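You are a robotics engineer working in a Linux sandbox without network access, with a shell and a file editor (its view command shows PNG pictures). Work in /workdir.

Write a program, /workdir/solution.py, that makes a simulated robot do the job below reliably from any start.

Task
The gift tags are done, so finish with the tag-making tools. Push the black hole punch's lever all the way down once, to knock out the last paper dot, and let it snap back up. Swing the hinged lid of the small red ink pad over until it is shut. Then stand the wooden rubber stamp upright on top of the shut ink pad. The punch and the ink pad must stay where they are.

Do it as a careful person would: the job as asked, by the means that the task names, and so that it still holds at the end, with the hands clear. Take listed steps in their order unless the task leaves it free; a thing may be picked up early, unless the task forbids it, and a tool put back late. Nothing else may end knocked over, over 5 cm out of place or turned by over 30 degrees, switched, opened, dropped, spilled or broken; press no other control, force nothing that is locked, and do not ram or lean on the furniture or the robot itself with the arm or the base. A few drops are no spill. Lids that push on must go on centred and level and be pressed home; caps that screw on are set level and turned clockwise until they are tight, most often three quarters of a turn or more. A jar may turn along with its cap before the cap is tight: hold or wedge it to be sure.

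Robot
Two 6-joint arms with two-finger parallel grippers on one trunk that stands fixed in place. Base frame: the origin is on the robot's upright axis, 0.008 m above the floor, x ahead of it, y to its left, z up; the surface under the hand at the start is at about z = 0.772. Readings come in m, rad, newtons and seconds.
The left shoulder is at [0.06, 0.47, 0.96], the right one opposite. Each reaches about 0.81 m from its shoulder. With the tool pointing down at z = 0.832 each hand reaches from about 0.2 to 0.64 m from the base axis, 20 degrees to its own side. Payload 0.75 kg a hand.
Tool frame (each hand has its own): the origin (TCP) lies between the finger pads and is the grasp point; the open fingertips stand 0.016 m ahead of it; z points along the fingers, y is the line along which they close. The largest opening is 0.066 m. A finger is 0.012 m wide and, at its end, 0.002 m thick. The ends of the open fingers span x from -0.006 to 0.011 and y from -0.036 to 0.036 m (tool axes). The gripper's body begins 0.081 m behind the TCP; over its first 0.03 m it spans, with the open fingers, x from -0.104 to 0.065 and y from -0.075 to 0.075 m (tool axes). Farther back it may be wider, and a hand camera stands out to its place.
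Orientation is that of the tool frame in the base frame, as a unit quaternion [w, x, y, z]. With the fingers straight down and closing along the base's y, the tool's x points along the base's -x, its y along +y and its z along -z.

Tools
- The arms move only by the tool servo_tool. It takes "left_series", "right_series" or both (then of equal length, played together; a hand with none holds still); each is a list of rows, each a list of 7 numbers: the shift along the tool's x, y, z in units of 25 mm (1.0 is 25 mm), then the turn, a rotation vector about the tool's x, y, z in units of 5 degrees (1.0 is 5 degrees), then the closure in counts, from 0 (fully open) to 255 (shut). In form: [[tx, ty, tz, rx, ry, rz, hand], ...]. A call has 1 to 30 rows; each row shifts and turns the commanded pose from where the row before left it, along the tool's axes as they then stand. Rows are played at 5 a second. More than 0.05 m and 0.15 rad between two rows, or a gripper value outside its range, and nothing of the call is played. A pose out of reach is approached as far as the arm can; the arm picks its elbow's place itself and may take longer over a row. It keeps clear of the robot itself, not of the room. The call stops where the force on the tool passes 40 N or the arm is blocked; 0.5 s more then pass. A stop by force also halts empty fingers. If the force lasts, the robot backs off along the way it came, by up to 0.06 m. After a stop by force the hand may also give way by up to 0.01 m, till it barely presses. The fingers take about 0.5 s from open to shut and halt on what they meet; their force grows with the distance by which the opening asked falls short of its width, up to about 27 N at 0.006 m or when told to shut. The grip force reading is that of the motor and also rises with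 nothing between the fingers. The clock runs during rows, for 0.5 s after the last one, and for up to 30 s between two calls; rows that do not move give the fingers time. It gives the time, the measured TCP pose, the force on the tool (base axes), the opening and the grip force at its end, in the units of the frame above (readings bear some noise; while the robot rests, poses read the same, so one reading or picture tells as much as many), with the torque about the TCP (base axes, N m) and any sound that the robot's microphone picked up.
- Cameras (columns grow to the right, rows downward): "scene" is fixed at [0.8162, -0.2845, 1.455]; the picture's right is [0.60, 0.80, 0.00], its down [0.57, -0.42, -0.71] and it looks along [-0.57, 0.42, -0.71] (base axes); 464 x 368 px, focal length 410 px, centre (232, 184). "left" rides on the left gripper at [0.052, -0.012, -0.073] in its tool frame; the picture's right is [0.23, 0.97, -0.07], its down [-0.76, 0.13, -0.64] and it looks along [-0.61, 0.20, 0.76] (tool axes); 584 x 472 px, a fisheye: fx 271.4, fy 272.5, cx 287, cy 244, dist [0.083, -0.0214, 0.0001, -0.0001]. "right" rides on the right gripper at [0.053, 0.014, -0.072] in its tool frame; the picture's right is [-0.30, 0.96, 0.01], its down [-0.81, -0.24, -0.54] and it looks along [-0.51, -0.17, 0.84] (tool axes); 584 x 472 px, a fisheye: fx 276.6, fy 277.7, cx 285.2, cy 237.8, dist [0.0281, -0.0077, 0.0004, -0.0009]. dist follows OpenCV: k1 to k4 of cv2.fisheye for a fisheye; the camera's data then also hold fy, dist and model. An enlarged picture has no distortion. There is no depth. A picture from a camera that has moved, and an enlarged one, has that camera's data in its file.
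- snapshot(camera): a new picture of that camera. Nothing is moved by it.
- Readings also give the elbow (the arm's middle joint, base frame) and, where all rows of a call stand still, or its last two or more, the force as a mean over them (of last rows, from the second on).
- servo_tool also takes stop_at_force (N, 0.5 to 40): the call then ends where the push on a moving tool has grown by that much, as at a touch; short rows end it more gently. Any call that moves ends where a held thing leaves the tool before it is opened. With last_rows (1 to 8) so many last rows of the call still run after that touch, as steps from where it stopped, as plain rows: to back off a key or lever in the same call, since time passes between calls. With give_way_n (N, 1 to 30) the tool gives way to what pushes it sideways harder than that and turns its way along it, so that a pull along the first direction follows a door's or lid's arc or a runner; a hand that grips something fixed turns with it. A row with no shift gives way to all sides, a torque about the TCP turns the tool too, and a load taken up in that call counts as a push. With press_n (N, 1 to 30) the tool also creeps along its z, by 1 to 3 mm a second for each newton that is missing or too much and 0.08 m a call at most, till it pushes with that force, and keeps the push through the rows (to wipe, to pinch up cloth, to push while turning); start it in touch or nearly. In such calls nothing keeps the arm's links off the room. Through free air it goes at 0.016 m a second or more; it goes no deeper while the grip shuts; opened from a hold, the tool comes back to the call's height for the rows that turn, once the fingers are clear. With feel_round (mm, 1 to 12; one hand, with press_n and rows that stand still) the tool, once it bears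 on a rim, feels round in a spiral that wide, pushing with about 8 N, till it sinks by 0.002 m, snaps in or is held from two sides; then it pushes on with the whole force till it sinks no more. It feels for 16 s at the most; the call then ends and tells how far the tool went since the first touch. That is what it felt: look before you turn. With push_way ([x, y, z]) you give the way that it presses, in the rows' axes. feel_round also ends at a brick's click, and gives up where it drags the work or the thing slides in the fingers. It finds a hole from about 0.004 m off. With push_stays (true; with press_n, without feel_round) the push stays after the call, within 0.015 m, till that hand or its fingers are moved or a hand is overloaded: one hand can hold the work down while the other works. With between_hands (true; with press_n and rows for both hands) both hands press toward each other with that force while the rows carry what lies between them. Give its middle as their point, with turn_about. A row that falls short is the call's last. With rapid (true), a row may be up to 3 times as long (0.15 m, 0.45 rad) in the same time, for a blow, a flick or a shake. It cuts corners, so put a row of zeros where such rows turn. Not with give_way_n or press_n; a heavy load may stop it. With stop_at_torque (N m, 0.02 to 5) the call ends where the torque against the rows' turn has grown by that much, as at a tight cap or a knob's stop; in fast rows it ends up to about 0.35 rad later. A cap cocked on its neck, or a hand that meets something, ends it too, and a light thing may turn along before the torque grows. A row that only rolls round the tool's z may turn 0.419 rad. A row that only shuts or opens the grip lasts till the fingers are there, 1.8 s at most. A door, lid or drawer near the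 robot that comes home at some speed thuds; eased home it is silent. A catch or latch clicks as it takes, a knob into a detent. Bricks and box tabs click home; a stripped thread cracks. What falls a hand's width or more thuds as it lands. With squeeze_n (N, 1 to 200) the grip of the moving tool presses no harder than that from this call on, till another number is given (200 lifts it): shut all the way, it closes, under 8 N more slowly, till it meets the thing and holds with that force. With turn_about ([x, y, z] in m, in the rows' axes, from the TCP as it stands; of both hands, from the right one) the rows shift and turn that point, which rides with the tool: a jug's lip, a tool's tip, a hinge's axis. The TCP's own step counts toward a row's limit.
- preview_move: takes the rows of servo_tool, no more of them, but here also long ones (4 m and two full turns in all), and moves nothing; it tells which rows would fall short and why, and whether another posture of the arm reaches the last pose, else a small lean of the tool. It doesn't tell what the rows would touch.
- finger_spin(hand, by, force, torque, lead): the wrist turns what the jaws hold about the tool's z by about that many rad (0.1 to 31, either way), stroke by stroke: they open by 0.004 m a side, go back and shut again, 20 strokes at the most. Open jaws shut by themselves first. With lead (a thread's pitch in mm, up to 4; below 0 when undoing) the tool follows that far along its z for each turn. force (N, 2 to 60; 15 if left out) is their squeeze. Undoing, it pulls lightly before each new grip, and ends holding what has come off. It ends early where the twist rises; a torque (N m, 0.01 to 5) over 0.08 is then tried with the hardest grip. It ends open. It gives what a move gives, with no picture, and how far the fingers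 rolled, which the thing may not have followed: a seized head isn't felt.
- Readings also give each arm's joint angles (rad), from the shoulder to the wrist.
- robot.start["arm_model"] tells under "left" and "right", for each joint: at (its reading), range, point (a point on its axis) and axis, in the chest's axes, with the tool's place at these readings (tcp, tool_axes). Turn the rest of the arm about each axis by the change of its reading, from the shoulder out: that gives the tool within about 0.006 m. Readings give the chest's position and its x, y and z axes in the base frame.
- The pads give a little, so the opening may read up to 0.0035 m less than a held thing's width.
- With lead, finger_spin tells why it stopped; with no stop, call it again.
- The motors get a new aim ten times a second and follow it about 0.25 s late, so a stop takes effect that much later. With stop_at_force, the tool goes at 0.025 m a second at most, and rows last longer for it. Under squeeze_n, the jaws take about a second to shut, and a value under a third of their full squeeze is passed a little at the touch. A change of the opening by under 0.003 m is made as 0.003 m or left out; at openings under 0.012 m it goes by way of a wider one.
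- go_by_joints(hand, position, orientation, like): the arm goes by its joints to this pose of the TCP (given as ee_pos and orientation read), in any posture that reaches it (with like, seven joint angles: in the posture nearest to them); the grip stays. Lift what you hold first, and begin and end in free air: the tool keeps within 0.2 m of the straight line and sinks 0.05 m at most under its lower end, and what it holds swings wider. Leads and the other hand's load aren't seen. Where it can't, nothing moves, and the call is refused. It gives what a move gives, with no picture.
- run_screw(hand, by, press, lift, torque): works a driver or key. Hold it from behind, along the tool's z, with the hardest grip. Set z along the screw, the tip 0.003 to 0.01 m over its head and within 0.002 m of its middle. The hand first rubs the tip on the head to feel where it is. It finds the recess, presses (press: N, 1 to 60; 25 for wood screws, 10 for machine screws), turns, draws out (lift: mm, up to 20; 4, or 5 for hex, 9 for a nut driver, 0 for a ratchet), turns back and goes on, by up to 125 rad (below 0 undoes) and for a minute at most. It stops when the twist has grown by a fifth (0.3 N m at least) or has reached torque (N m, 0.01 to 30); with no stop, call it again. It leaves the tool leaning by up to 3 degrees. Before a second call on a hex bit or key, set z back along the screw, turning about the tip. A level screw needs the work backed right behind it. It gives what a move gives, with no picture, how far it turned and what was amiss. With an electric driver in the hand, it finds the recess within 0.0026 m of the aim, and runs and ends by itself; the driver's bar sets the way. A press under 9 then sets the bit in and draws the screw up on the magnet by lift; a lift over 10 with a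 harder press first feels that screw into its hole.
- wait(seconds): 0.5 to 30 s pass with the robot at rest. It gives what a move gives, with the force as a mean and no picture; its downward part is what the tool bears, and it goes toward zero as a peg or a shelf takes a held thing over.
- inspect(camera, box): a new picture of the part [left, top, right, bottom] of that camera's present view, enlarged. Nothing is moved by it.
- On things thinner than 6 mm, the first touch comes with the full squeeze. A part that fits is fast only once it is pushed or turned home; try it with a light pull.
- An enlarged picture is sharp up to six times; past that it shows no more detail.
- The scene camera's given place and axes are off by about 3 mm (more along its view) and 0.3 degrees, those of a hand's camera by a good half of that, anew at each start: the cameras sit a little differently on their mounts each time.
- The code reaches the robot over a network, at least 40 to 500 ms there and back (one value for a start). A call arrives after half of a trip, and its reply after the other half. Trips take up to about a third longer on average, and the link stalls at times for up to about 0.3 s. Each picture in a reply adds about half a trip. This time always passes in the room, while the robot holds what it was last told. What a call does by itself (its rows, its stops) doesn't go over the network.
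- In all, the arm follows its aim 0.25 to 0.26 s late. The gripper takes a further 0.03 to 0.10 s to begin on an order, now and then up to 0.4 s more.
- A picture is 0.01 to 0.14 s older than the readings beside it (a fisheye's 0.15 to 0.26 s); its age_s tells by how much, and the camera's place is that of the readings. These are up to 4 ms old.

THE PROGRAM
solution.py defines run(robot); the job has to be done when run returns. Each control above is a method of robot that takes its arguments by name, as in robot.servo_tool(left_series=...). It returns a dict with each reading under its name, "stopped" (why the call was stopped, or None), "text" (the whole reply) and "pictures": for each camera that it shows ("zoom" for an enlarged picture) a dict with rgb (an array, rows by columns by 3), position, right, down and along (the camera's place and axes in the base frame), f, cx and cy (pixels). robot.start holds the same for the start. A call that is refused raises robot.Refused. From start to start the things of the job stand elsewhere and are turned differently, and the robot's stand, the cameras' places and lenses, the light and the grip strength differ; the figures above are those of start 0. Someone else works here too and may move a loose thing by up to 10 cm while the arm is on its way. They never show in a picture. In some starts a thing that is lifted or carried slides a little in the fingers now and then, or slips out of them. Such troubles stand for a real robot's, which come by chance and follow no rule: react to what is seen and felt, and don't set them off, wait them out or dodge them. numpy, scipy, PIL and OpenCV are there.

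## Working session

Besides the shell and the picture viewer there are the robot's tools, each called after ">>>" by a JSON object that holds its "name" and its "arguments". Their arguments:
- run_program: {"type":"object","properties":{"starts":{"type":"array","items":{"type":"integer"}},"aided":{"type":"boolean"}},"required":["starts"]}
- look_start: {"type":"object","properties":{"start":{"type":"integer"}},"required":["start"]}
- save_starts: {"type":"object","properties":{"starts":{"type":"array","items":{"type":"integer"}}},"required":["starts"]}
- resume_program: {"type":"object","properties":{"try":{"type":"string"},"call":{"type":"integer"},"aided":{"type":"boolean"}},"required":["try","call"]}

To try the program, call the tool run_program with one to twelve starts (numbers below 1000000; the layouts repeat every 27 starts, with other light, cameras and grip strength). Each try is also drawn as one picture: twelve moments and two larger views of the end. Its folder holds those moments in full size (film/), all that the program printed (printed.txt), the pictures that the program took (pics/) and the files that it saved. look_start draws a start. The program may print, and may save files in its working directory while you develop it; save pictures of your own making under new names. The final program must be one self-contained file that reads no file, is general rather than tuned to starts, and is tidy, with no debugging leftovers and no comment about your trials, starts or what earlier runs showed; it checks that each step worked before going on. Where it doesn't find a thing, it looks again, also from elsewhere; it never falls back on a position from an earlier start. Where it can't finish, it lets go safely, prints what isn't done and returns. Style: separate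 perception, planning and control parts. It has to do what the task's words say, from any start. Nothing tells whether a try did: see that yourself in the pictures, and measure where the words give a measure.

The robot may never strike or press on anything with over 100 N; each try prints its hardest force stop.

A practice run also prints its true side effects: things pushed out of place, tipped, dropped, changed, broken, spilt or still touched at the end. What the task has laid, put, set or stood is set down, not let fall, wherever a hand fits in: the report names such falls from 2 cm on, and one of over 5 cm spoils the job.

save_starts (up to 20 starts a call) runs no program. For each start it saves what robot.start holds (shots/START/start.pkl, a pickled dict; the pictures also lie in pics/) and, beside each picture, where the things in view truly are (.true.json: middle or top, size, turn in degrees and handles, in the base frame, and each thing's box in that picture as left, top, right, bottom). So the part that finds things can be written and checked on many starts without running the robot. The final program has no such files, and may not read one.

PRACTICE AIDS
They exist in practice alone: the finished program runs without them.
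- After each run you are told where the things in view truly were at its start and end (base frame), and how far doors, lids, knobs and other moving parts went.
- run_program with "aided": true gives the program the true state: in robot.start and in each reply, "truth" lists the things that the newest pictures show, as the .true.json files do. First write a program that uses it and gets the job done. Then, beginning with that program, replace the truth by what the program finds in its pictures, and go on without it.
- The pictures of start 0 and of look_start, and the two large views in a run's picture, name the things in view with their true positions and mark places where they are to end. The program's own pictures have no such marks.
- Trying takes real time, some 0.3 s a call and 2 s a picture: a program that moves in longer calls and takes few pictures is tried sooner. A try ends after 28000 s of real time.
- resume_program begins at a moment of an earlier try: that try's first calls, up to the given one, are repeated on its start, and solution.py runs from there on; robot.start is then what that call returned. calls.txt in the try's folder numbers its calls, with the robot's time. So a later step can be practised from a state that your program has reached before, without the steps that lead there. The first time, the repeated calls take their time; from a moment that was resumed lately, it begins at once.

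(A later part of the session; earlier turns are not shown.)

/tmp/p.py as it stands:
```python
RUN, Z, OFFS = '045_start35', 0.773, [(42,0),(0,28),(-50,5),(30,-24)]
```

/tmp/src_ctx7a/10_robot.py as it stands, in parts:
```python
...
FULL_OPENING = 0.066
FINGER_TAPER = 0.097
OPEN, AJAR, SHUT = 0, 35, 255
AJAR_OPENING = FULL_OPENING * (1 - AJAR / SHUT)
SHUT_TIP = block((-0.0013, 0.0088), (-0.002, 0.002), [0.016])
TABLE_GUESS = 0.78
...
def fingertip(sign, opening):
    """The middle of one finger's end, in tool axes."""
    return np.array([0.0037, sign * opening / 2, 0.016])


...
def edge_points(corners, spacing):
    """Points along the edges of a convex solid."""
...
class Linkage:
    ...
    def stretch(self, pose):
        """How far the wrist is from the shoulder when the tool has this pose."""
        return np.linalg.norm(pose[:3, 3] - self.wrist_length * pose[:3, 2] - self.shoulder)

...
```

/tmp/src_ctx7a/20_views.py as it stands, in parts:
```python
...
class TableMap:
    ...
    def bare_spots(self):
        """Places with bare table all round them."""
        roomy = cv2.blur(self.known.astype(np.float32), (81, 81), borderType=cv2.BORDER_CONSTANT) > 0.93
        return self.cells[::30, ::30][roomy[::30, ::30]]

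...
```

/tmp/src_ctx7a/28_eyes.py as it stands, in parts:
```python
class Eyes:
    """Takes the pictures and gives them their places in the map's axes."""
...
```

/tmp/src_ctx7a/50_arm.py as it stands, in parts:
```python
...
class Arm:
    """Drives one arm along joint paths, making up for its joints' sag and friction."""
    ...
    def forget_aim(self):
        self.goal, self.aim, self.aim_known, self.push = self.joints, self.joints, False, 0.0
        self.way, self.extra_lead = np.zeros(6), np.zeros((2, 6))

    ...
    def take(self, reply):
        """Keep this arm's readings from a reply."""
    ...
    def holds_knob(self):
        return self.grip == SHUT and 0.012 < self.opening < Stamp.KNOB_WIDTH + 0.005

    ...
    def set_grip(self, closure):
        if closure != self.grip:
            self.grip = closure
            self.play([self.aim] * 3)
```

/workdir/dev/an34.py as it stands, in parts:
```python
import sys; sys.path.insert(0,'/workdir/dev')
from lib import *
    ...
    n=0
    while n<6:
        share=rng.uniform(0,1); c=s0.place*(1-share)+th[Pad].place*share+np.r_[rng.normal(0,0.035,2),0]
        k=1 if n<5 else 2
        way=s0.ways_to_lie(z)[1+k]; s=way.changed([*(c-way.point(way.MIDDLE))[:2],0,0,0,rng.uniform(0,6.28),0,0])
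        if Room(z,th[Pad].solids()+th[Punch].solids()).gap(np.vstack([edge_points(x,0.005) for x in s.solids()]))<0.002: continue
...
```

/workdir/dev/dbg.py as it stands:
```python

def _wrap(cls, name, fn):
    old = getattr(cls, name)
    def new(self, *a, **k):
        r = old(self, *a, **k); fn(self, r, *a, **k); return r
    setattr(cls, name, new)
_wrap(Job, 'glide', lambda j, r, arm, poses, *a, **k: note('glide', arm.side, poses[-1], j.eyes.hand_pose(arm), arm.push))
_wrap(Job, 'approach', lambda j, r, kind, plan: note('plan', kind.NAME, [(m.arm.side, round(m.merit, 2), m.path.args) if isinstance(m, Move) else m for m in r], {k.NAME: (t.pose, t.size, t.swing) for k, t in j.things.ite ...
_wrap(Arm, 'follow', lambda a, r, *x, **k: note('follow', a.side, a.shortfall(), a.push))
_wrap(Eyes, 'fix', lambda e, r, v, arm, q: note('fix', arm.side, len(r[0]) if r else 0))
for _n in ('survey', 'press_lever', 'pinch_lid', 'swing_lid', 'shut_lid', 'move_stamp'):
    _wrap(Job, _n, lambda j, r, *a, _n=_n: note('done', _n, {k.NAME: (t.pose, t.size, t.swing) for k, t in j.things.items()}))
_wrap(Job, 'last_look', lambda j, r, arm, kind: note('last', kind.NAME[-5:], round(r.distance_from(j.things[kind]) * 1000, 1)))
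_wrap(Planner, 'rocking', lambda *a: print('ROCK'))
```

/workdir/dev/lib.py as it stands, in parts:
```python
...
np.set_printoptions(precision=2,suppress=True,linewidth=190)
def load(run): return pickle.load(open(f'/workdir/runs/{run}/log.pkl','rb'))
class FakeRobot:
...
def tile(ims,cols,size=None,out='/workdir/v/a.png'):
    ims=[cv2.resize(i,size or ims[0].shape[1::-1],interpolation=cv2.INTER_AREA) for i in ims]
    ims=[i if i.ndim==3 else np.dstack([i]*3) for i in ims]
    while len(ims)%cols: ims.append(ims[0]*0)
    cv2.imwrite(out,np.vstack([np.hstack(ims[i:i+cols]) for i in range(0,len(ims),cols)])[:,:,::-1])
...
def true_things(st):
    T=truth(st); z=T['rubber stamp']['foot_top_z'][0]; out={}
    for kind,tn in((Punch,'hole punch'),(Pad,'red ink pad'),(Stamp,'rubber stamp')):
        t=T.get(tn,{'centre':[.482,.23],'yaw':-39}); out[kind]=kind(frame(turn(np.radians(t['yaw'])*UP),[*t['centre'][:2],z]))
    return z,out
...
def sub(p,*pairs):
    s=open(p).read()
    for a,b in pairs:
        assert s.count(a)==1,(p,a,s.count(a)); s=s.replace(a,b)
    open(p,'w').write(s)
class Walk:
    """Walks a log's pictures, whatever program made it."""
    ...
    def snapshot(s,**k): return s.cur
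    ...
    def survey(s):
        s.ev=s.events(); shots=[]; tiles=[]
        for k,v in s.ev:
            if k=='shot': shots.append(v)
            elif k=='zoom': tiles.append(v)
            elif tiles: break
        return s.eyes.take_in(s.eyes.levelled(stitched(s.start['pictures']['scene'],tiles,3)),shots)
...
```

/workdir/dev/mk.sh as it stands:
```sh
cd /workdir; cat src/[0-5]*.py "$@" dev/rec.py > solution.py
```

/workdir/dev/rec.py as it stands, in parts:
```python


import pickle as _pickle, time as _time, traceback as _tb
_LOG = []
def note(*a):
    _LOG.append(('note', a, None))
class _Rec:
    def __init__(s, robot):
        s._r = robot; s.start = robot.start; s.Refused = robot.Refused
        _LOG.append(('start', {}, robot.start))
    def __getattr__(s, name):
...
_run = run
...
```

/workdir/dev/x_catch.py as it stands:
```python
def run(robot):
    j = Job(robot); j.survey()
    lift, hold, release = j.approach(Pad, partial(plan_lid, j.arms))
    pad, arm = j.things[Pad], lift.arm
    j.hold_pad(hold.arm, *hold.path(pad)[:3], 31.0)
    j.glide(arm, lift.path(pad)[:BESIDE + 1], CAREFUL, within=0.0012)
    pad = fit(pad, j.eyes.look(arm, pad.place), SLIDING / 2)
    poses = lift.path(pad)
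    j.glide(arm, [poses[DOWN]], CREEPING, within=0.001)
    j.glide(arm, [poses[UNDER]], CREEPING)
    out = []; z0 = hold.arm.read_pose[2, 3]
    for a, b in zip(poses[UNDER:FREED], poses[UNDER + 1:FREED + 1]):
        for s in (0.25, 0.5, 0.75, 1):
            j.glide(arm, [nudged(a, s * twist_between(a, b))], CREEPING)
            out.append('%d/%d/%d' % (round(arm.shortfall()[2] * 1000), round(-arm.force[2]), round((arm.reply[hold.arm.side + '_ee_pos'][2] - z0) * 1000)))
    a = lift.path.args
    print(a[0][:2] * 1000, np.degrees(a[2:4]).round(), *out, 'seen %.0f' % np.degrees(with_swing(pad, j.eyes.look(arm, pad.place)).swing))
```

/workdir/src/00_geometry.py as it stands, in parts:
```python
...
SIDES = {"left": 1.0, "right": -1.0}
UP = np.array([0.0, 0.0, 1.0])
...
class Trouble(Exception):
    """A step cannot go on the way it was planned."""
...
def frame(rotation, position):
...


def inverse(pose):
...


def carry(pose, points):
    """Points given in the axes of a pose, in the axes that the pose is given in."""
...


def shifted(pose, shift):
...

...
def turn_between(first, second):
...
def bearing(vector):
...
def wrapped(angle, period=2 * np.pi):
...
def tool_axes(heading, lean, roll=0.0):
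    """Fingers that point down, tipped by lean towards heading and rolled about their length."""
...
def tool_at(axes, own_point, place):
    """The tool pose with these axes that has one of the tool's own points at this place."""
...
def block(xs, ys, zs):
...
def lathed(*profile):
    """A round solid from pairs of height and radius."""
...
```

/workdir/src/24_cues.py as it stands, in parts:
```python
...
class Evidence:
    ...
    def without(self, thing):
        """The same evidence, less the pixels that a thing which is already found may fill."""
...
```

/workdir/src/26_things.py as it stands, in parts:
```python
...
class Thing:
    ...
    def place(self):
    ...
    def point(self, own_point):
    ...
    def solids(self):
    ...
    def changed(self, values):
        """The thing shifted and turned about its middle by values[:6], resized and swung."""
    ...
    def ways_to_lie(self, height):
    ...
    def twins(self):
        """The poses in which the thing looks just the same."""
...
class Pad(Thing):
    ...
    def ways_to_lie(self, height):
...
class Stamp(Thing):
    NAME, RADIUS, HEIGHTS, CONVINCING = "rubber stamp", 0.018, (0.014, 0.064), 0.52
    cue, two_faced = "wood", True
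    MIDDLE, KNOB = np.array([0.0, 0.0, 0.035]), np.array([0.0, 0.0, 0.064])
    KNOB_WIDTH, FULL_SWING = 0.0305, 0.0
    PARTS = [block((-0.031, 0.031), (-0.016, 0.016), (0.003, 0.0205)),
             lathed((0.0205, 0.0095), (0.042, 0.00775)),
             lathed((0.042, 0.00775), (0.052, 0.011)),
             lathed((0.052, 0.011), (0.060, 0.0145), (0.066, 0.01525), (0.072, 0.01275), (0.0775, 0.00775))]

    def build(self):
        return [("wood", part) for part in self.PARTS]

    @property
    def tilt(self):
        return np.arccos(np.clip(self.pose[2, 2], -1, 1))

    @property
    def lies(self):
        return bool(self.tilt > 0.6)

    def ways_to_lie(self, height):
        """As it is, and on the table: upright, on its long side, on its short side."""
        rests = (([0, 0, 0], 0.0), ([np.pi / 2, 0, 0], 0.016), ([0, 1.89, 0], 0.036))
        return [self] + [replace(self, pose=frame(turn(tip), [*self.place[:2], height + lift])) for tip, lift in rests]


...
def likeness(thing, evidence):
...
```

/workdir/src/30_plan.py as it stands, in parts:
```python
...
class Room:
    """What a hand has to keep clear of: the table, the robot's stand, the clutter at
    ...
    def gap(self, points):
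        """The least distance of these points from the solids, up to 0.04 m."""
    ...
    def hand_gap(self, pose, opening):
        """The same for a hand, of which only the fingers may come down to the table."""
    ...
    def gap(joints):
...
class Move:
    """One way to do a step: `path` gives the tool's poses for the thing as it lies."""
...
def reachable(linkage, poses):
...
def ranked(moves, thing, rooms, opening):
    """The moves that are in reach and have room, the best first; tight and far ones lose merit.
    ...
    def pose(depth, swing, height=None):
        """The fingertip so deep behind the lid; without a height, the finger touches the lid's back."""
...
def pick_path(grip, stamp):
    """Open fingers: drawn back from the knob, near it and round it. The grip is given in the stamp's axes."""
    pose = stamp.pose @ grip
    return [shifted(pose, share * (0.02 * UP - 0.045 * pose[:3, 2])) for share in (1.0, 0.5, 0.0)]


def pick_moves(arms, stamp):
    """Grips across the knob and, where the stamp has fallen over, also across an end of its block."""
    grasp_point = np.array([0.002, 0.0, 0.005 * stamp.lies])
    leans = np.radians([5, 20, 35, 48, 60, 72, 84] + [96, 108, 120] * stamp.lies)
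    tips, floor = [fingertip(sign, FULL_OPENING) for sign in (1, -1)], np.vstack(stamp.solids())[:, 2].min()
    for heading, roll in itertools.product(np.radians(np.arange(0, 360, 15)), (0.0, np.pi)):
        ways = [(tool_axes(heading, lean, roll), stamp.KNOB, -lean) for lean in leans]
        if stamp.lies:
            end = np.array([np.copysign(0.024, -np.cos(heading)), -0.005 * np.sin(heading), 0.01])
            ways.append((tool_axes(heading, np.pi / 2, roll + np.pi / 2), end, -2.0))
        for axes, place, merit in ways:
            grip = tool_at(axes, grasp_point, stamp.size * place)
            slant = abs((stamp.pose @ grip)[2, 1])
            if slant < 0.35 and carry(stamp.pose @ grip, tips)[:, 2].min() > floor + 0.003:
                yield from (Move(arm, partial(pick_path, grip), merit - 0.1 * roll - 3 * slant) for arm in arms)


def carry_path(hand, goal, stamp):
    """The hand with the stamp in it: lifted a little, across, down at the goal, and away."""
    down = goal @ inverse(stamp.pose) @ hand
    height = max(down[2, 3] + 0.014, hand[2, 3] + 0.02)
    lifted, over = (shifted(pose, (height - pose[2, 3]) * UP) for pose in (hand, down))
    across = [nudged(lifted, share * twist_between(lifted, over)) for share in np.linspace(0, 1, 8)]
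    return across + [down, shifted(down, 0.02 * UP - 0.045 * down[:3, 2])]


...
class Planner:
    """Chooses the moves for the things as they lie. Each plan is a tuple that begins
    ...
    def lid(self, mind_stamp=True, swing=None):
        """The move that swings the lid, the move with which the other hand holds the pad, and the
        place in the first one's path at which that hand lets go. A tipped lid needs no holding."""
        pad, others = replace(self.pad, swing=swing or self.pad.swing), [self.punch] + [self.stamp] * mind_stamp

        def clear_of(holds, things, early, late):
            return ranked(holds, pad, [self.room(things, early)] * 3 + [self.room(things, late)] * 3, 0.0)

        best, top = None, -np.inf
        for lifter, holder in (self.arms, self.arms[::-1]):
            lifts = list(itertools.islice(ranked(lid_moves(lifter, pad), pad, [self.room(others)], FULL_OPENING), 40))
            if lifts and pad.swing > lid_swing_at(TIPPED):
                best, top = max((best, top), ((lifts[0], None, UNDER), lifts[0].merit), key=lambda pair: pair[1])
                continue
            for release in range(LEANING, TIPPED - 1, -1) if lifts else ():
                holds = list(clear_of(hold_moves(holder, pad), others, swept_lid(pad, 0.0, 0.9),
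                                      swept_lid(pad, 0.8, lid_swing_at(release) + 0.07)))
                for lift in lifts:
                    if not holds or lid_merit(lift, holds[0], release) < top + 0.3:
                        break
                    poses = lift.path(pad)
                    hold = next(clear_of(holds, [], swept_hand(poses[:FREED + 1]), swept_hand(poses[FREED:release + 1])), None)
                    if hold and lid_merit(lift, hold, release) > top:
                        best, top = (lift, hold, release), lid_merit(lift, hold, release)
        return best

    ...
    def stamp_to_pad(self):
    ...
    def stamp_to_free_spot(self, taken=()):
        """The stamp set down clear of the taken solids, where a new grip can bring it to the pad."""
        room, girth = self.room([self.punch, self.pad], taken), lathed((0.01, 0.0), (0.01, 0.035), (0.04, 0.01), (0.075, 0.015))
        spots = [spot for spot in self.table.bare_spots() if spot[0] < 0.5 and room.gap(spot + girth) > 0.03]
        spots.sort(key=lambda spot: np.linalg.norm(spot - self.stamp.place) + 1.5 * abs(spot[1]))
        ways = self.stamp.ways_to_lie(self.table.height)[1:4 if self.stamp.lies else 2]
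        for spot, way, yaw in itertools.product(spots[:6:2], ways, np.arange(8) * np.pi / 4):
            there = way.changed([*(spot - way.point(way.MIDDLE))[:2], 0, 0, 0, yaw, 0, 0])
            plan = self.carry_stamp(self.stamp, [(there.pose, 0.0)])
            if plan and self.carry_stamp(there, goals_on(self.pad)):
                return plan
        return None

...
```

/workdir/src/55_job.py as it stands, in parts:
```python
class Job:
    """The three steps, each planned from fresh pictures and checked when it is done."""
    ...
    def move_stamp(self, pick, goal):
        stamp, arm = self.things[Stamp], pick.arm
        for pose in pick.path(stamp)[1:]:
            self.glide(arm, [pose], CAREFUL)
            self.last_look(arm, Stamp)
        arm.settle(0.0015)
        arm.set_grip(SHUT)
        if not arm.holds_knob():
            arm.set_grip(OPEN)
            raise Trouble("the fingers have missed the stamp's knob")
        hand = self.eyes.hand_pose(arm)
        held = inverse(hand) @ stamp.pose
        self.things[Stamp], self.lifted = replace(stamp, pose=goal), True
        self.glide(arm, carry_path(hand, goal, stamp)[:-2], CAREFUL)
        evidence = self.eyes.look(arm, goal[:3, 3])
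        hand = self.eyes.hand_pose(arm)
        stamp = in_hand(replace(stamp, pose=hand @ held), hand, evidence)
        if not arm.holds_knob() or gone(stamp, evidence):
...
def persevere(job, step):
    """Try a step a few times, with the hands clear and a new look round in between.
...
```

```bash
cd /workdir && export OMP_NUM_THREADS=1 OPENBLAS_NUM_THREADS=1 && cat > dev/an35.py <<'E'
import sys; sys.path.insert(0,'/workdir/dev')
from lib import *
import os
runs={}
for r in sorted(os.listdir('/workdir/runs')):
    if r[:3] in ('013','015','016','021','022','023','027','029','030','031','034','041','045'): runs[int(r.split('start')[1])]=r
for st,r in sorted(runs.items())[int(sys.argv[1])::2]:
    try:
        w=Walk(r); ev=w.survey(); j=w.job; j.tour=lambda:(); j.eyes.take_in=lambda:ev
        t=time.time(); j.survey(); z,T=true_things(st if st<40 else st%27); out=[]
        for k,th in j.things.items():
            d=(th.place-T[k].place)[:2]*1000; a=wrapped(bearing(th.pose[:3,0])-bearing(T[k].pose[:3,0]),np.pi if k is Stamp else 2*np.pi)
            out.append('%d/%d/%d'%(np.linalg.norm(d),abs(np.degrees(a)),100*likeness(th,ev))); ev=[e.without(th) for e in ev]
        print(st,*out,'' if j.things[Pad].swing==0 and j.things[Stamp].tilt<0.01 else 'BAD',end='| ',flush=True)
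    except Exception as e: print(st,'ERR',repr(e),end='| ')
E
timeout 570 python dev/an35.py 0 > /tmp/a0.txt & timeout 570 python dev/an35.py 1 > /tmp/a1.txt; wait; cat /tmp/a0.txt /tmp/a1.txt
```

```text
3 2/0/46 1/0/101 2/0/54 | 5 4/1/49 4/0/85 4/0/70 | 7 5/0/50 5/0/89 5/0/63 | 9 5/1/51 5/0/101 4/0/69 | 11 3/0/62 3/0/89 3/0/65 | 13 2/0/46 2/0/82 1/0/58 | 15 6/0/41 5/0/75 4/0/55 | 17 2/1/60 4/0/91 3/0/64 | 19 7/0/52 6/0/96 7/0/68 | 21 3/0/56 1/0/91 1/0/61 | 23 5/0/58 5/0/78 6/0/64 | 25 2/0/55 3/0/95 3/0/63 | 30 2/0/38 1/0/95 1/0/55 | 35 5/0/54 4/0/91 5/0/61 | 40 3/0/46 3/1/95 3/0/55 | 45 11/0/53 11/0/91 12/0/63 | 49 5/0/57 3/0/90 3/0/61 | 53 8/0/47 5/0/95 6/0/56 | 80 9/0/45 3/0/87 4/0/55 | 134 4/0/52 4/0/94 4/0/56 | 1028 9/0/53 6/0/81 7/0/59 | 20502 4/0/48 1/0/93 1/0/66 | 98765 6/0/49 4/0/87 5/0/55 | 4 2/0/57 5/0/93 4/0/69 | 6 7/0/54 5/0/101 5/0/66 | 8 8/0/52 3/0/63 3/0/50 | 10 6/0/53 5/0/102 6/0/67 | 12 2/0/51 3/0/89 4/0/63 | 14 3/0/59 4/0/94 4/0/64 | 16 6/1/51 3/0/96 4/0/68 | 18 1/0/55 0/0/89 1/0/62 | 20 6/0/50 6/1/95 5/0/60 | 22 5/0/52 3/0/97 3/0/63 | 24 3/0/41 3/0/92 3/0/68 | 26 2/0/49 3/0/99 3/0/58 | 31 5/1/57 2/0/95 1/0/64 | 36 12/0/49 11/0/91 10/0/67 | 41 6/0/59 5/0/93 4/0/63 | 47 4/0/49 4/0/73 3/0/62 | 51 4/1/39 3/0/89 3/0/63 | 67 3/0/45 4/0/92 3/0/58 | 107 3/0/48 4/0/85 4/0/53 | 1001 6/0/53 6/0/80 5/0/70 | 5555 6/1/58 3/0/94 4/0/62 | 77777 6/2/59 7/0/92 7/0/63 | 333333 3/0/59 2/0/84 1/0/65 | 
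```

```bash
cd /workdir && cat > dev/x_drop.py <<'E'

def run(robot):
    import pickle
    now = robot.start
    robot.start = pickle.load(open(f'/workdir/runs/{RUN}/log.pkl', 'rb'))[0][2]; _LOG[0] = ('start', {}, robot.start)
    j = Job(robot)
    for a in j.arms: a.take(now); a.forget_aim()
    _glide, _survey, _take = Job.glide, Job.survey, Eyes.take_in
    def ti(self, *a):
        ev = _take(self, *a)
        if not j.things:
            for k in (Punch, Stamp, Pad): j.things[k] = k(frame(np.eye(3), [0.45, 0, self.table.height]), swing=np.pi * (k is Pad))
        return ev
    def g(self, arm, poses, *a, **k):
        if arm.holds_knob() and len(poses) == 8 and state['armed']:
            state['armed'] = False
            off = self.things[Pad].pose[:3, :3] @ [*OFFS.pop(0), 0] / 1000
            _glide(self, arm, poses + [shifted(poses[-1], off)], *a, **k)
            arm.set_grip(OPEN); raise Trouble('DROP')
        return _glide(self, arm, poses, *a, **k)
    def s(self):
        try: _survey(self)
        finally:
            z = robot.snapshot(camera='scene'); T = {t['name']: t for t in (z['truth']['things'] if isinstance(z['truth'], dict) else z['truth'])}
            c = np.array(T['rubber stamp']['centre']); t = self.things[Stamp]
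            print('true', (c * 1000).round(), 'pad', (np.array(T['red ink pad']['centre'])[:2] * 1000).round(), (self.things[Pad].place[:2] * 1000).round(), round(self.things[Pad].swing, 2),
                  '| %s t%.0f' % (((t.point([0, 0, 0.039]) - c) * 1000).round(), np.degrees(t.tilt)))
    Job.glide, Job.survey, Eyes.take_in = g, s, ti
    state = {}
    j.survey()
    _st = Job.stamp_stands
    Job.stamp_stands = lambda self: not state['armed'] and _st(self)
    while OFFS:
        state['armed'] = True
        r = persevere(j, j.stand_stamp); print('=>', r)
        if r: break
E
echo "RUN, OFFS = '045_start35', [(2,2),(0,28),(-50,5),(30,-24),(0,-35)]" > /tmp/p.py; bash dev/mk.sh dev/dbg.py dev/x_drop.py /tmp/p.py
```

```text
(no output)
```

>>> {"name": "resume_program", "arguments": {"try": "045_start35", "call": 132, "aided": true}}

```text
start 35: the program ran to its end; ended at 795 s after 207 calls; force stops 0; side effects: stamp tipped; picture: runs/047_start35/film.png
truly, at the start (base frame, m): hole punch lever middle [0.477, 0.149, 0.828], turned to -0.0 degrees (shut 0.0, open 16.0); ink pad lid middle [0.412, -0.032, 0.783], turned to -0.0 degrees (shut 0.0, open 180.0); rubber stamp middle [0.474, -0.156, 0.812], turned -162.0 degrees; red ink pad middle [0.451, 0.008, 0.781], turned 136.0 degrees; hole punch middle [0.486, 0.146, 0.791], turned -108.0 degrees; fox card middle [0.573, -0.203, 0.773], turned -22.0 degrees; paper hat cutout middle [0.601, -0.102, 0.773], turned 157.0 degrees; greeting card middle [0.626, 0.166, 0.773], turned -38.0 degrees; foam tape roll middle [0.63, -0.008, 0.777], turned -93.0 degrees; frosted paper sprig middle [0.626, -0.167, 0.773], turned 42.0 degrees; plywood sledge shape middle [0.638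, -0.076, 0.775], turned 66.0 degrees; paper poinsettia middle [0.642, -0.073, 0.773], turned 59.0 degrees; paper baubles cutout middle [0.652, -0.112, 0.774], turned -134.0 degrees; paper deer cutout middle [0.648, -0.187, 0.774], turned 20.0 degrees; paper poinsettia middle [0.659, -0.059, 0.773], turned -18.0 degrees; paper snowball cutout middle [0.671, -0.101, 0.773], turned 8.0 degrees
truly, at the end (base frame, m): hole punch lever middle [0.477, 0.149, 0.828], turned to -0.0 degrees (shut 0.0, open 16.0); ink pad lid middle [0.443, 0.001, 0.788], turned to 180.0 degrees (shut 0.0, open 180.0); rubber stamp middle [0.486, 0.058, 0.804], turned 141.0 degrees; red ink pad middle [0.444, 0.002, 0.781], turned 142.0 degrees; hole punch middle [0.487, 0.146, 0.791], turned -108.0 degrees; fox card middle [0.573, -0.203, 0.773], turned -22.0 degrees
truly, parts that move: hole punch lever turns from 0 (shut) to 16 (open) degrees: -0 at the start, -0 to -0 on the way, -0 at the end; ink pad lid turns from 0 (shut) to 180 (open) degrees: -0 at the start, -0 to 180 on the way, 180 at the end
true [ 474. -156.  812.] pad [452.   9.] [452.  13.] 3.14 | [-1.  5. -4.] t0
Trouble: DROP.
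true [453.   7. 829.] pad [452.   9.] [451.  13.] 3.14 | [-0.  5. -2.] t0
=> None
Trouble: DROP.
true [486.  58. 804.] pad [444.   2.] [443.   9.] 3.14 | [-1.  4. -4.] t63
Trouble: the hands cannot get at the rubber stamp.
true [486.  58. 804.] pad [444.   2.] [442.   7.] 3.14 | [-1.  4. -4.] t63
Trouble: the hands cannot get at the rubber stamp.
true [486.  58. 804.] pad [444.   2.] [444.   7.] 3.14 | [-1.  4. -4.] t63
Trouble: the hands cannot get at the rubber stamp.
true [486.  58. 804.] pad [444.   2.] [443.   9.] 3.14 | [-1.  4. -4.] t62
Trouble: the hands cannot get at the rubber stamp.
true [486.  58. 804.] pad [444.   2.] [445.   7.] 3.14 | [-1.  4. -4.] t62
Trouble: the hands cannot get at the rubber stamp.
=> the hands cannot get at the rubber stamp
```

```bash
cd /workdir && export OMP_NUM_THREADS=1 OPENBLAS_NUM_THREADS=1 && cat > dev/an33.py <<'E'
import sys; sys.path.insert(0,'/workdir/dev')
from lib import *
run=sys.argv[1]; L=load(run)
S=[l[1] for l in L if l[0]=='note' and l[1][0]=='done' and l[1][1]=='survey']
w=Walk(run); w.survey()
th={k:k(*S[-1][2][k.NAME]) for k in (Punch,Pad,Stamp)}
print(th[Stamp].pose[:3], th[Stamp].point(Stamp.KNOB)*1000)
P=Planner(w.job.arms,th,w.eyes.table)
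room=P.room([P.punch,P.pad,P.stamp])
t=time.time()
picks=list(ranked(pick_moves(P.arms,P.stamp),P.stamp,[room],FULL_OPENING)); print(len(picks),time.time()-t)
for p in picks[:5]: print(p.arm.side,round(p.merit,2),p.path(P.stamp)[-1][:3,2])
allp=list(pick_moves(P.arms,P.stamp)); print(len(allp))
g=sorted([(*[round(min(room.hand_gap(q,o) for q in p.path(P.stamp))*1000) for o in (0.066,0.05)],p.arm.side,p.path(P.stamp)[-1][:3,2].round(2).tolist()) for p in allp if p.arm.linkage.stretch(p.path(P.stamp)[-1])<0.6])[::-1]
for x in g[:8]: print(x)
print(P.stamp_to_pad())
z=[l[2]['pictures']['zoom']['rgb'] for l in L if l[0]=='inspect'][-8:]
tile(z,4,(300,240))
E
python dev/an33.py 047_start35
```

```text
[[ 0.77  0.28  0.57  0.46]
 [-0.63  0.37  0.68  0.04]
 [-0.01 -0.89  0.46  0.78]] [499.42  79.29 812.01]
0 0.05028057098388672
240
(0, 1, 'right', [0.13, 0.59, -0.8])
(-2, 0, 'right', [0.24, 0.7, -0.67])
(-2, 0, 'right', [0.24, 0.7, -0.67])
(-2, -1, 'right', [0.34, 0.44, -0.83])
(-2, -1, 'left', [0.22, 0.29, -0.93])
(-2, -2, 'right', [0.35, 0.79, -0.51])
(-3, 0, 'right', [0.44, 0.56, -0.7])
(-3, -1, 'left', [0.09, 0.14, -0.99])
None
```

View /workdir/v/a.png

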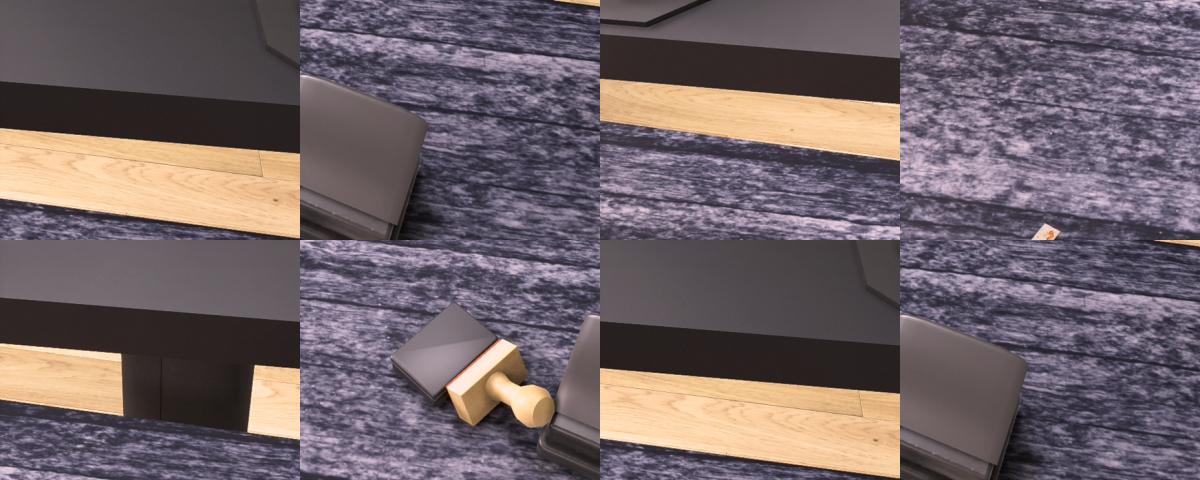

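```bash
cd /workdir && export OMP_NUM_THREADS=1 OPENBLAS_NUM_THREADS=1 && python - <<'E'
import sys; sys.path.insert(0,'dev')
from lib import sub
s=open('src/30_plan.py').read()
a=s.index('def pick_moves'); b=s.index('def carry_path')
s=s[:a]+'''def grips_on(stamp):
    """The tool's axes, the place and the merit of each grip, in the stamp's axes: across the
    knob and, where the stamp has fallen over, also across its neck or an end of its block."""
    for heading, roll in itertools.product(np.radians(np.arange(0, 360, 15)), (0.0, np.pi)):
        for lean in np.radians([5, 20, 35, 48, 60, 72, 84] + [96, 108, 120] * stamp.lies):
            yield tool_axes(heading, lean, roll), stamp.KNOB, -lean - 0.1 * roll
            if stamp.lies and 1.0 < lean < 1.7:
                yield tool_axes(heading, lean, roll), stamp.NECK, -2.0
        if stamp.lies:
            end = np.array([np.copysign(0.024, -np.cos(heading)), -0.005 * np.sin(heading), 0.01])
            yield tool_axes(heading, np.pi / 2, roll + np.pi / 2), end, -2.0


def pick_moves(arms, stamp):
    grasp_point = np.array([0.002, 0.0, 0.005 * stamp.lies])
    tips, floor = [fingertip(sign, FULL_OPENING) for sign in (1, -1)], np.vstack(stamp.solids())[:, 2].min()
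    for axes, place, merit in grips_on(stamp):
        grip = tool_at(axes, grasp_point, stamp.size * place)
        slant = abs((stamp.pose @ grip)[2, 1])
        if slant < 0.35 and carry(stamp.pose @ grip, tips)[:, 2].min() > floor + 0.003:
            yield from (Move(arm, partial(pick_path, grip), merit - 3 * slant) for arm in arms)


'''+s[b:]
s=s.replace("drawn back from the knob, near it and round it.","drawn back from the stamp, near it and round it.")
open('src/30_plan.py','w').write(s)
sub('src/26_things.py',("    MIDDLE, KNOB = np.array([0.0, 0.0, 0.035]), np.array([0.0, 0.0, 0.064])","    MIDDLE, NECK, KNOB = 0.035 * UP, 0.037 * UP, 0.064 * UP"))
sub('src/50_arm.py',("0.012 < self.opening","0.008 < self.opening"))
sub('src/55_job.py',("missed the stamp's knob","missed the stamp"))
E
sed -i 's/holds_knob/holds_stamp/g' src/*.py dev/x_*.py; python dev/an33.py 047_start35 | cut -c1-150 | head -12
echo "RUN, OFFS = '045_start35', [(2,2),(0,28),(-50,5),(30,-24),(0,-35)]" > /tmp/p.py; bash dev/mk.sh dev/dbg.py dev/x_drop.py /tmp/p.py
```

```text
[[ 0.77  0.28  0.57  0.46]
 [-0.63  0.37  0.68  0.04]
 [-0.01 -0.89  0.46  0.78]] [499.42  79.29 812.01]
9 0.09263896942138672
left -4.73 [ 0.53  0.26 -0.81]
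right -4.97 [ 0.34  0.44 -0.83]
right -5.13 [ 0.53  0.26 -0.81]
right -5.17 [ 0.13  0.59 -0.8 ]
left -5.74 [ 0.41  0.12 -0.9 ]
336
(7, 8, 'left', [0.09, 0.14, -0.99])
(7, 7, 'left', [0.09, 0.14, -0.99])
```

>>> {"name": "resume_program", "arguments": {"try": "045_start35", "call": 132, "aided": true}}

```text
start 35: the program ran to its end; ended at 794 s after 206 calls; force stops 0; side effects: stamp tipped; picture: runs/048_start35/film.png
truly, at the start (base frame, m): hole punch lever middle [0.477, 0.149, 0.828], turned to -0.0 degrees (shut 0.0, open 16.0); ink pad lid middle [0.412, -0.032, 0.783], turned to -0.0 degrees (shut 0.0, open 180.0); rubber stamp middle [0.474, -0.156, 0.812], turned -162.0 degrees; red ink pad middle [0.451, 0.008, 0.781], turned 136.0 degrees; hole punch middle [0.486, 0.146, 0.791], turned -108.0 degrees; fox card middle [0.573, -0.203, 0.773], turned -22.0 degrees; paper hat cutout middle [0.601, -0.102, 0.773], turned 157.0 degrees; greeting card middle [0.626, 0.166, 0.773], turned -38.0 degrees; foam tape roll middle [0.63, -0.008, 0.777], turned -93.0 degrees; frosted paper sprig middle [0.626, -0.167, 0.773], turned 42.0 degrees; plywood sledge shape middle [0.638, -0.076, 0.775], turned 66.0 degrees; paper poinsettia middle [0.642, -0.073, 0.773], turned 59.0 degrees; paper baubles cutout middle [0.652, -0.112, 0.774], turned -134.0 degrees; paper deer cutout middle [0.648, -0.187, 0.774], turned 20.0 degrees; paper poinsettia middle [0.659, -0.059, 0.773], turned -18.0 degrees; paper snowball cutout middle [0.671, -0.101, 0.773], turned 8.0 degrees
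truly, at the end (base frame, m): hole punch lever middle [0.477, 0.149, 0.828], turned to -0.0 degrees (shut 0.0, open 16.0); ink pad lid middle [0.45, 0.003, 0.788], turned to 180.0 degrees (shut 0.0, open 180.0); rubber stamp middle [0.545, 0.051, 0.788], turned 103.0 degrees; red ink pad middle [0.451, 0.004, 0.781], turned 139.0 degrees; hole punch middle [0.487, 0.146, 0.791], turned -108.0 degrees; fox card middle [0.573, -0.203, 0.773], turned -22.0 degrees
truly, parts that move: hole punch lever turns from 0 (shut) to 16 (open) degrees: -0 at the start, -0 to -0 on the way, -0 at the end; ink pad lid turns from 0 (shut) to 180 (open) degrees: -0 at the start, -0 to 180 on the way, 180 at the end
true [ 474. -156.  812.] pad [452.   9.] [452.  13.] 3.14 | [-1.  4. -5.] t0
Trouble: DROP.
true [455.   2. 829.] pad [453.   7.] [452.  11.] 3.14 | [-1.  5. -3.] t0
=> None
Trouble: DROP.
true [545.  51. 788.] pad [451.   4.] [446.   8.] 3.14 | [-1.  4. -4.] t91
Trouble: the hands cannot get at the rubber stamp.
true [545.  51. 788.] pad [451.   4.] [447.   4.] 3.14 | [-1.  4. -4.] t90
Trouble: the hands cannot get at the rubber stamp.
true [545.  51. 788.] pad [451.   4.] [448.  11.] 3.14 | [-1.  4. -4.] t90
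Trouble: the hands cannot get at the rubber stamp.
true [545.  51. 788.] pad [451.   4.] [446.   6.] 3.14 | [-1.  4. -4.] t90
Trouble: the hands cannot get at the rubber stamp.
true [545.  51. 788.] pad [451.   4.] [450.   8.] 3.14 | [-1.  4. -4.] t90
Trouble: the hands cannot get at the rubber stamp.
=> the hands cannot get at the rubber stamp
```

```bash
cd /workdir && export OMP_NUM_THREADS=1 OPENBLAS_NUM_THREADS=1 && python dev/an33.py 048_start35 | cut -c1-150 | head -22;  python dev/an33.py 047_start35 | cut -c1-150 | tail -7|head -2
```

```text
[[-0.21 -0.    0.98  0.51]
 [ 0.98 -0.    0.21  0.05]
 [ 0.    1.    0.    0.78]] [568.57  60.73 784.47]
2 0.04184269905090332
left -4.0 [ 0.06 -0.25 -0.97]
left -4.02 [ 0.06 -0.25 -0.97]
332
(7, 9, 'left', [0.49, 0.11, -0.87])
(6, 6, 'left', [0.49, 0.11, -0.87])
(5, 5, 'left', [0.06, -0.25, -0.97])
(5, 5, 'left', [0.06, -0.25, -0.97])
(-2, -3, 'left', [0.11, -0.49, -0.87])
(-4, -4, 'left', [0.15, -0.69, -0.71])
(-4, -4, 'left', [0.11, -0.49, -0.87])
(-8, -8, 'right', [-0.19, 0.85, -0.5])
None
(5, 1, 'right', [0.34, 0.44, -0.83])
(5, 0, 'right', [0.53, 0.26, -0.81])
```

```bash
cd /workdir && export OMP_NUM_THREADS=1 OPENBLAS_NUM_THREADS=1 && cat > dev/an36.py <<'E'
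import sys; sys.path.insert(0,'/workdir/dev')
from lib import *
for run in sys.argv[1:]:
    L=load(run)
    S=[l[1] for l in L if l[0]=='note' and l[1][0]=='done' and l[1][1]=='survey']
    w=Walk(run); w.survey()
    th={k:k(*S[-1][2][k.NAME]) for k in (Punch,Pad,Stamp)}
    P=Planner(w.job.arms,th,w.eyes.table); st=P.stamp
    t=time.time(); plan=P.stamp_to_pad(); print(run,plan and (plan[0].arm.side,plan[0].merit,plan[1][:3,3],plan[1][:3,2]),time.time()-t)
    if plan: continue
    room=P.room([P.punch,P.pad]); girth=lathed((0.01, 0.0), (0.01, 0.035), (0.04, 0.01), (0.075, 0.015))
    spots=[s for s in P.table.bare_spots() if s[0]<0.5 and room.gap(s+girth)>0.03]
    spots.sort(key=lambda s: np.linalg.norm(s-st.place)+1.5*abs(s[1])); print(np.array(spots[:6])[:,:2].T)
    pick=next(ranked(pick_moves(P.arms,st),st,[P.room([P.punch,P.pad,st])],FULL_OPENING)); hand=pick.path(st)[-1]
    body=np.vstack([edge_points(st.PARTS[0],0.008),st.KNOB]); way=st.ways_to_lie(P.table.height)[2]
    for yaw in np.arange(8)*np.pi/4:
        there=way.changed([*(spots[0]-way.point(way.MIDDLE))[:2],0,0,0,yaw,0,0]); path=carry_path(hand,there.pose,st)
        print(round(turn_between(st.pose,there.pose),1),round(max(map(pick.arm.linkage.stretch,path)),3),round(1000*min(room.hand_gap(p,0.066) for p in path)),round(1000*min(room.gap(carry(p@inverse(hand)@st.pose,body)) for p in path[1:-2])),reachable(pick.arm.linkage,path))
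E
python dev/an36.py 047_start35 048_start35
```

```text
047_start35 None 8.284181356430054
[[ 0.35  0.38  0.35  0.35  0.32  0.41]
 [ 0.06 -0.06 -0.06  0.09 -0.06 -0.09]]
2.7 0.634 -239 -2 False
2.8 0.683 -239 -1 False
2.9 0.725 -239 -2 False
3.1 0.749 -239 -3 False
3.0 0.687 -239 0 False
2.8 0.654 -239 4 False
2.7 0.613 -239 5 False
2.7 0.588 -239 2 False
048_start35 None 3.842224359512329
[[ 0.35  0.35  0.38  0.35  0.35  0.41]
 [-0.03  0.06 -0.06 -0.06  0.09 -0.09]]
1.8 0.615 10 1 False
1.0 0.559 10 1 True
0.2 0.559 10 1 True
0.6 0.559 10 1 False
1.4 0.569 10 1 False
2.1 0.637 10 1 False
2.9 0.675 10 1 False
2.6 0.667 6 1 False
```

```bash
cd /workdir && export OMP_NUM_THREADS=1 OPENBLAS_NUM_THREADS=1 && python - <<'E'
import sys; sys.path.insert(0,'dev')
from lib import sub
sub('src/30_plan.py',("hand[2, 3] + 0.02)","hand[2, 3] + (0.032 if stamp.lies else 0.02))"),
 ("[(there.pose, 0.0)]","[(twin.pose, 0.0) for twin in there.twins()]"))
E
python dev/an36.py 047_start35 048_start35 046_start35; bash dev/mk.sh dev/dbg.py dev/x_drop.py /tmp/p.py
```

```text
047_start35 ('left', np.float64(-5.738735491266218), array([0.35, 0.09, 0.78]), array([ 0., -1.,  0.])) 1.6741809844970703
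048_start35 ('left', np.float64(-3.9958915297079343), array([ 0.33, -0.01,  0.78]), array([ 0.71, -0.71,  0.  ])) 0.7459251880645752
046_start35 ('left', np.float64(-6.062044197697292), array([ 0.33, -0.01,  0.78]), array([ 0.71, -0.71,  0.  ])) 0.7333295345306396
```

>>> {"name": "resume_program", "arguments": {"try": "045_start35", "call": 132, "aided": true}}

```text
start 35: the program ran to its end; ended at 794 s after 209 calls; force stops 0; side effects: stamp tipped; picture: runs/049_start35/film.png
truly, at the start (base frame, m): hole punch lever middle [0.477, 0.149, 0.828], turned to -0.0 degrees (shut 0.0, open 16.0); ink pad lid middle [0.412, -0.032, 0.783], turned to -0.0 degrees (shut 0.0, open 180.0); rubber stamp middle [0.474, -0.156, 0.812], turned -162.0 degrees; red ink pad middle [0.451, 0.008, 0.781], turned 136.0 degrees; hole punch middle [0.486, 0.146, 0.791], turned -108.0 degrees; fox card middle [0.573, -0.203, 0.773], turned -22.0 degrees; paper hat cutout middle [0.601, -0.102, 0.773], turned 157.0 degrees; greeting card middle [0.626, 0.166, 0.773], turned -38.0 degrees; foam tape roll middle [0.63, -0.008, 0.777], turned -93.0 degrees; frosted paper sprig middle [0.626, -0.167, 0.773], turned 42.0 degrees; plywood sledge shape middle [0.638, -0.076, 0.775], turned 66.0 degrees; paper poinsettia middle [0.642, -0.073, 0.773], turned 59.0 degrees; paper baubles cutout middle [0.652, -0.112, 0.774], turned -134.0 degrees; paper deer cutout middle [0.648, -0.187, 0.774], turned 20.0 degrees; paper poinsettia middle [0.659, -0.059, 0.773], turned -18.0 degrees; paper snowball cutout middle [0.671, -0.101, 0.773], turned 8.0 degrees
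truly, at the end (base frame, m): hole punch lever middle [0.477, 0.149, 0.828], turned to -0.0 degrees (shut 0.0, open 16.0); ink pad lid middle [0.448, 0.004, 0.788], turned to 180.0 degrees (shut 0.0, open 180.0); rubber stamp middle [0.513, 0.06, 0.788], turned 122.0 degrees; red ink pad middle [0.449, 0.005, 0.781], turned 142.0 degrees; hole punch middle [0.487, 0.146, 0.791], turned -108.0 degrees; fox card middle [0.573, -0.203, 0.773], turned -22.0 degrees
truly, parts that move: hole punch lever turns from 0 (shut) to 16 (open) degrees: -0 at the start, -0 to -0 on the way, -0 at the end; ink pad lid turns from 0 (shut) to 180 (open) degrees: -0 at the start, -0 to 180 on the way, 180 at the end
true [ 474. -156.  812.] pad [452.   9.] [452.  13.] 3.14 | [-2.  4. -5.] t0
Trouble: DROP.
true [457.   9. 829.] pad [453.   9.] [453.  14.] 3.1 | [-1.  5. -3.] t0
=> None
Trouble: DROP.
true [513.  60. 788.] pad [449.   5.] [444.  10.] 3.14 | [-0.  5. -4.] t90
Trouble: the hands cannot get at the rubber stamp.
true [513.  60. 788.] pad [449.   5.] [448.  10.] 3.14 | [-0.  5. -4.] t90
Trouble: the hands cannot get at the rubber stamp.
true [513.  60. 788.] pad [449.   5.] [460.  16.] 3.1 | [-0.  5. -4.] t90
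Trouble: the hands cannot get at the rubber stamp.
true [513.  60. 788.] pad [449.   5.] [443.   8.] 3.14 | [-0.  5. -4.] t90
Trouble: the hands cannot get at the rubber stamp.
true [513.  60. 788.] pad [449.   5.] [449.  11.] 3.14 | [-0.  5. -4.] t90
Trouble: the hands cannot get at the rubber stamp.
=> the hands cannot get at the rubber stamp
```

```bash
cd /workdir && export OMP_NUM_THREADS=1 OPENBLAS_NUM_THREADS=1 && python dev/an33.py 049_start35 | cut -c1-150 | head -22; python dev/an36.py 049_start35 2>&1 | tail -12
```

```text
[[ 0.53  0.    0.85  0.48]
 [-0.85 -0.    0.53  0.04]
 [ 0.   -1.    0.    0.78]] [533.78  77.97 784.21]
0 0.04209709167480469
332
(-5, -2, 'left', [0.0, -0.0, -1.0])
(-6, -3, 'left', [0.0, -0.0, -1.0])
(-8, -3, 'left', [0.14, -0.22, -0.97])
(-8, -4, 'left', [0.14, -0.22, -0.97])
(-9, -6, 'left', [0.27, -0.42, -0.87])
(-10, -6, 'left', [0.42, 0.27, -0.87])
(-10, -7, 'left', [0.27, -0.42, -0.87])
(-10, -7, 'left', [0.26, 0.16, -0.95])
None
049_start35 None 3.1453335285186768
[[ 0.35  0.35  0.38  0.35  0.35  0.32]
 [-0.03  0.06 -0.06 -0.06  0.09 -0.06]]
Traceback (most recent call last):
  File "/workdir/dev/an36.py", line 14, in <module>
    pick=next(ranked(pick_moves(P.arms,st),st,[P.room([P.punch,P.pad,st])],FULL_OPENING)); hand=pick.path(st)[-1]
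StopIteration
```

View /workdir/v/a.png

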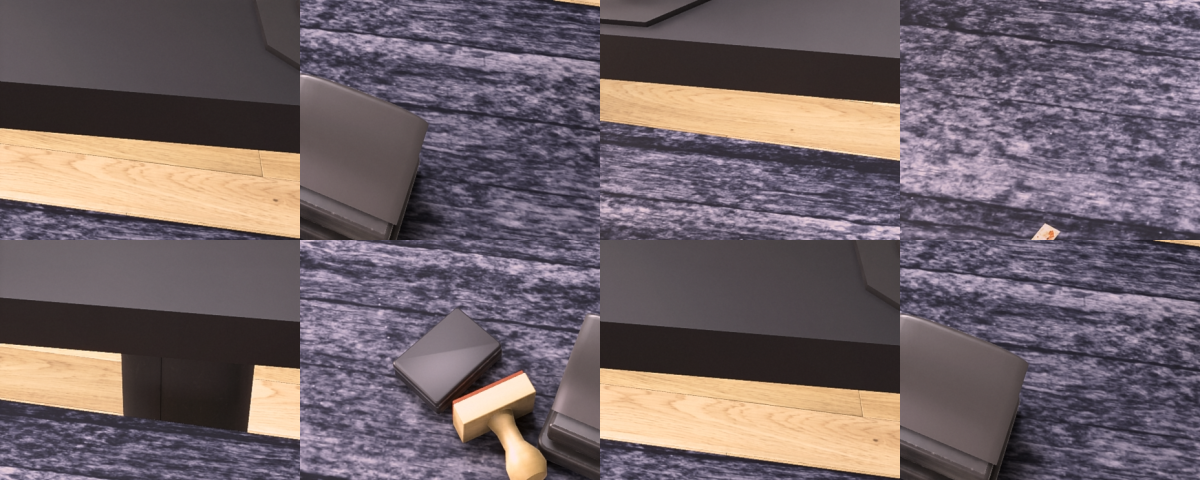

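```bash
cd /workdir && export OMP_NUM_THREADS=1 OPENBLAS_NUM_THREADS=1 && python - <<'E'
import sys; sys.path.insert(0,'dev')
from lib import sub
sub('src/10_robot.py',("OPEN, AJAR, SHUT = 0, 35, 255\nAJAR_OPENING = FULL_OPENING * (1 - AJAR / SHUT)\n","OPEN, AJAR, NARROW, SHUT = 0, 35, 80, 255\nAJAR_OPENING, NARROW_OPENING = (FULL_OPENING * (1 - closure / SHUT) for closure in (AJAR, NARROW))\n"))
sub('src/30_plan.py',('''        if stamp.lies:
            end = np.array([np.copysign(0.024, -np.cos(heading)), -0.005 * np.sin(heading), 0.01])
            yield tool_axes(heading, np.pi / 2, roll + np.pi / 2), end, -2.0
''','''        for out in [0.005, 0.016] * stamp.lies:
            end = np.array([np.copysign(0.024, -np.cos(heading)), -out * np.sin(heading), 0.01])
            yield tool_axes(heading, np.pi / 2, roll + np.pi / 2), end, -2.0 - 60 * out
'''),("def pick_moves(arms, stamp):","def pick_moves(arms, stamp, opening):"),
("[fingertip(sign, FULL_OPENING) for sign in (1, -1)]","[fingertip(sign, opening) for sign in (1, -1)]"),
('''        best, top = None, -np.inf
        for pick in ranked(pick_moves(self.arms, stamp), stamp, [self.room([self.punch, self.pad, stamp])], FULL_OPENING):''',
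'''        opening, best, top = NARROW_OPENING if stamp.lies else FULL_OPENING, None, -np.inf
        for pick in ranked(pick_moves(self.arms, stamp, opening), stamp, [self.room([self.punch, self.pad, stamp])], opening):'''))
sub('src/55_job.py',("        stamp, arm = self.things[Stamp], pick.arm\n","        stamp, arm = self.things[Stamp], pick.arm\n        arm.set_grip(NARROW if stamp.lies else OPEN)\n"))
sub('dev/an34.py',("    while n<6:","    while n<10:"),("k=1 if n<5 else 2","k=1 if n<9 else 2"),("way=s0.ways_to_lie(z)[1+k];","way=s0.ways_to_lie(z)[1+k].twins()[n%2];"),("share=rng.uniform(0,1);","share=rng.uniform(0.3,1.2);"))
E
sed -i 's/pick_moves(P.arms,P.stamp)/pick_moves(P.arms,P.stamp,0.045)/g; s/pick_moves(P.arms,st)/pick_moves(P.arms,st,0.045)/; s/\],FULL_OPENING))/],0.045))/' dev/an33.py dev/an36.py
python dev/an34.py 0 > /tmp/a0.txt & python dev/an34.py 1 > /tmp/a1.txt; wait; cat /tmp/a0.txt /tmp/a1.txt | sed 's/D //g';  python dev/an36.py 049_start35 2>&1 | tail -12; bash dev/mk.sh dev/dbg.py dev/x_drop.py /tmp/p.py
```

```text
0 l l l l | 2 l | 4 | 6 l | 8 l l l l l | 10 l | 12 l | 14 l l l | 16 l | 18 l l | 20 l | 22 l | 24 l | 26 l l | {'D': 116, 'l': 24}
1 | 3 u | 5 | 7 l:6s l | 9 | 11 l | 13 | 15 l -1(54,-3) | 17 l | 19 l | 21 | 23 l l l l l | 25 | {'D': 117, 'u': 1, 'l': 11, '-': 1}
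049_start35 None 4.753243446350098
[[ 0.35  0.35  0.38  0.35  0.35  0.32]
 [-0.03  0.06 -0.06 -0.06  0.09 -0.06]]
Traceback (most recent call last):
  File "/workdir/dev/an36.py", line 14, in <module>
    pick=next(ranked(pick_moves(P.arms,st,0.045),st,[P.room([P.punch,P.pad,st])],0.045)); hand=pick.path(st)[-1]
StopIteration
```

```bash
cd /workdir && export OMP_NUM_THREADS=1 OPENBLAS_NUM_THREADS=1 && cat > dev/an37.py <<'E'
import sys; sys.path.insert(0,'/workdir/dev')
from lib import *
run=sys.argv[1]; L=load(run)
S=[l[1] for l in L if l[0]=='note' and l[1][0]=='done' and l[1][1]=='survey']
th={k:k(*S[-1][2][k.NAME]) for k in (Punch,Pad,Stamp)}; st=th[Stamp]; z=th[Pad].place[2]
arms=[Arm(FakeRobot(L[0][2]),s) for s in SIDES]
R=[Room(z,t.solids()) for t in th.values()]; out=[]
for p in pick_moves(arms,st,0.045):
    path=p.path(st); s=max(map(p.arm.linkage.stretch,path))
    if s<0.62:
        g=[round(1000*min(r.hand_gap(q,0.045) for q in path)) for r in R]; out.append((min(g),g,round(float(s),3),p.arm.side,round(float(p.merit),1),path[-1][:3,2].round(2).tolist(),reachable(p.arm.linkage,path)))
for o in sorted(out)[::-1][:12]: print(*o)
E
python dev/an37.py 049_start35
```

```text
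0 [0, 11, 9] 0.585 left -3.0 [0.0, -0.0, -1.0] True
-1 [-1, 11, 12] 0.589 left -3.0 [0.0, -0.0, -1.0] True
-2 [-2, 11, 10] 0.529 left -3.0 [0.14, -0.22, -0.97] True
-2 [-2, 11, 8] 0.48 left -3.0 [0.27, -0.42, -0.87] True
-2 [-2, 11, 7] 0.525 left -3.0 [0.14, -0.22, -0.97] True
-2 [-2, 8, 9] 0.587 left -2.3 [0.0, -0.0, -1.0] True
-2 [-2, 8, 9] 0.528 left -2.3 [0.14, -0.22, -0.97] True
-2 [-2, 7, 6] 0.583 left -2.3 [0.0, -0.0, -1.0] True
-3 [-3, 25, 1] 0.608 left -2.0 [0.09, 0.06, -0.99] False
-3 [-3, 25, 1] 0.607 left -2.0 [0.09, 0.06, -0.99] False
-3 [-3, 10, 6] 0.477 left -3.0 [0.27, -0.42, -0.87] True
-3 [-3, 7, 7] 0.524 left -2.3 [0.14, -0.22, -0.97] True
```

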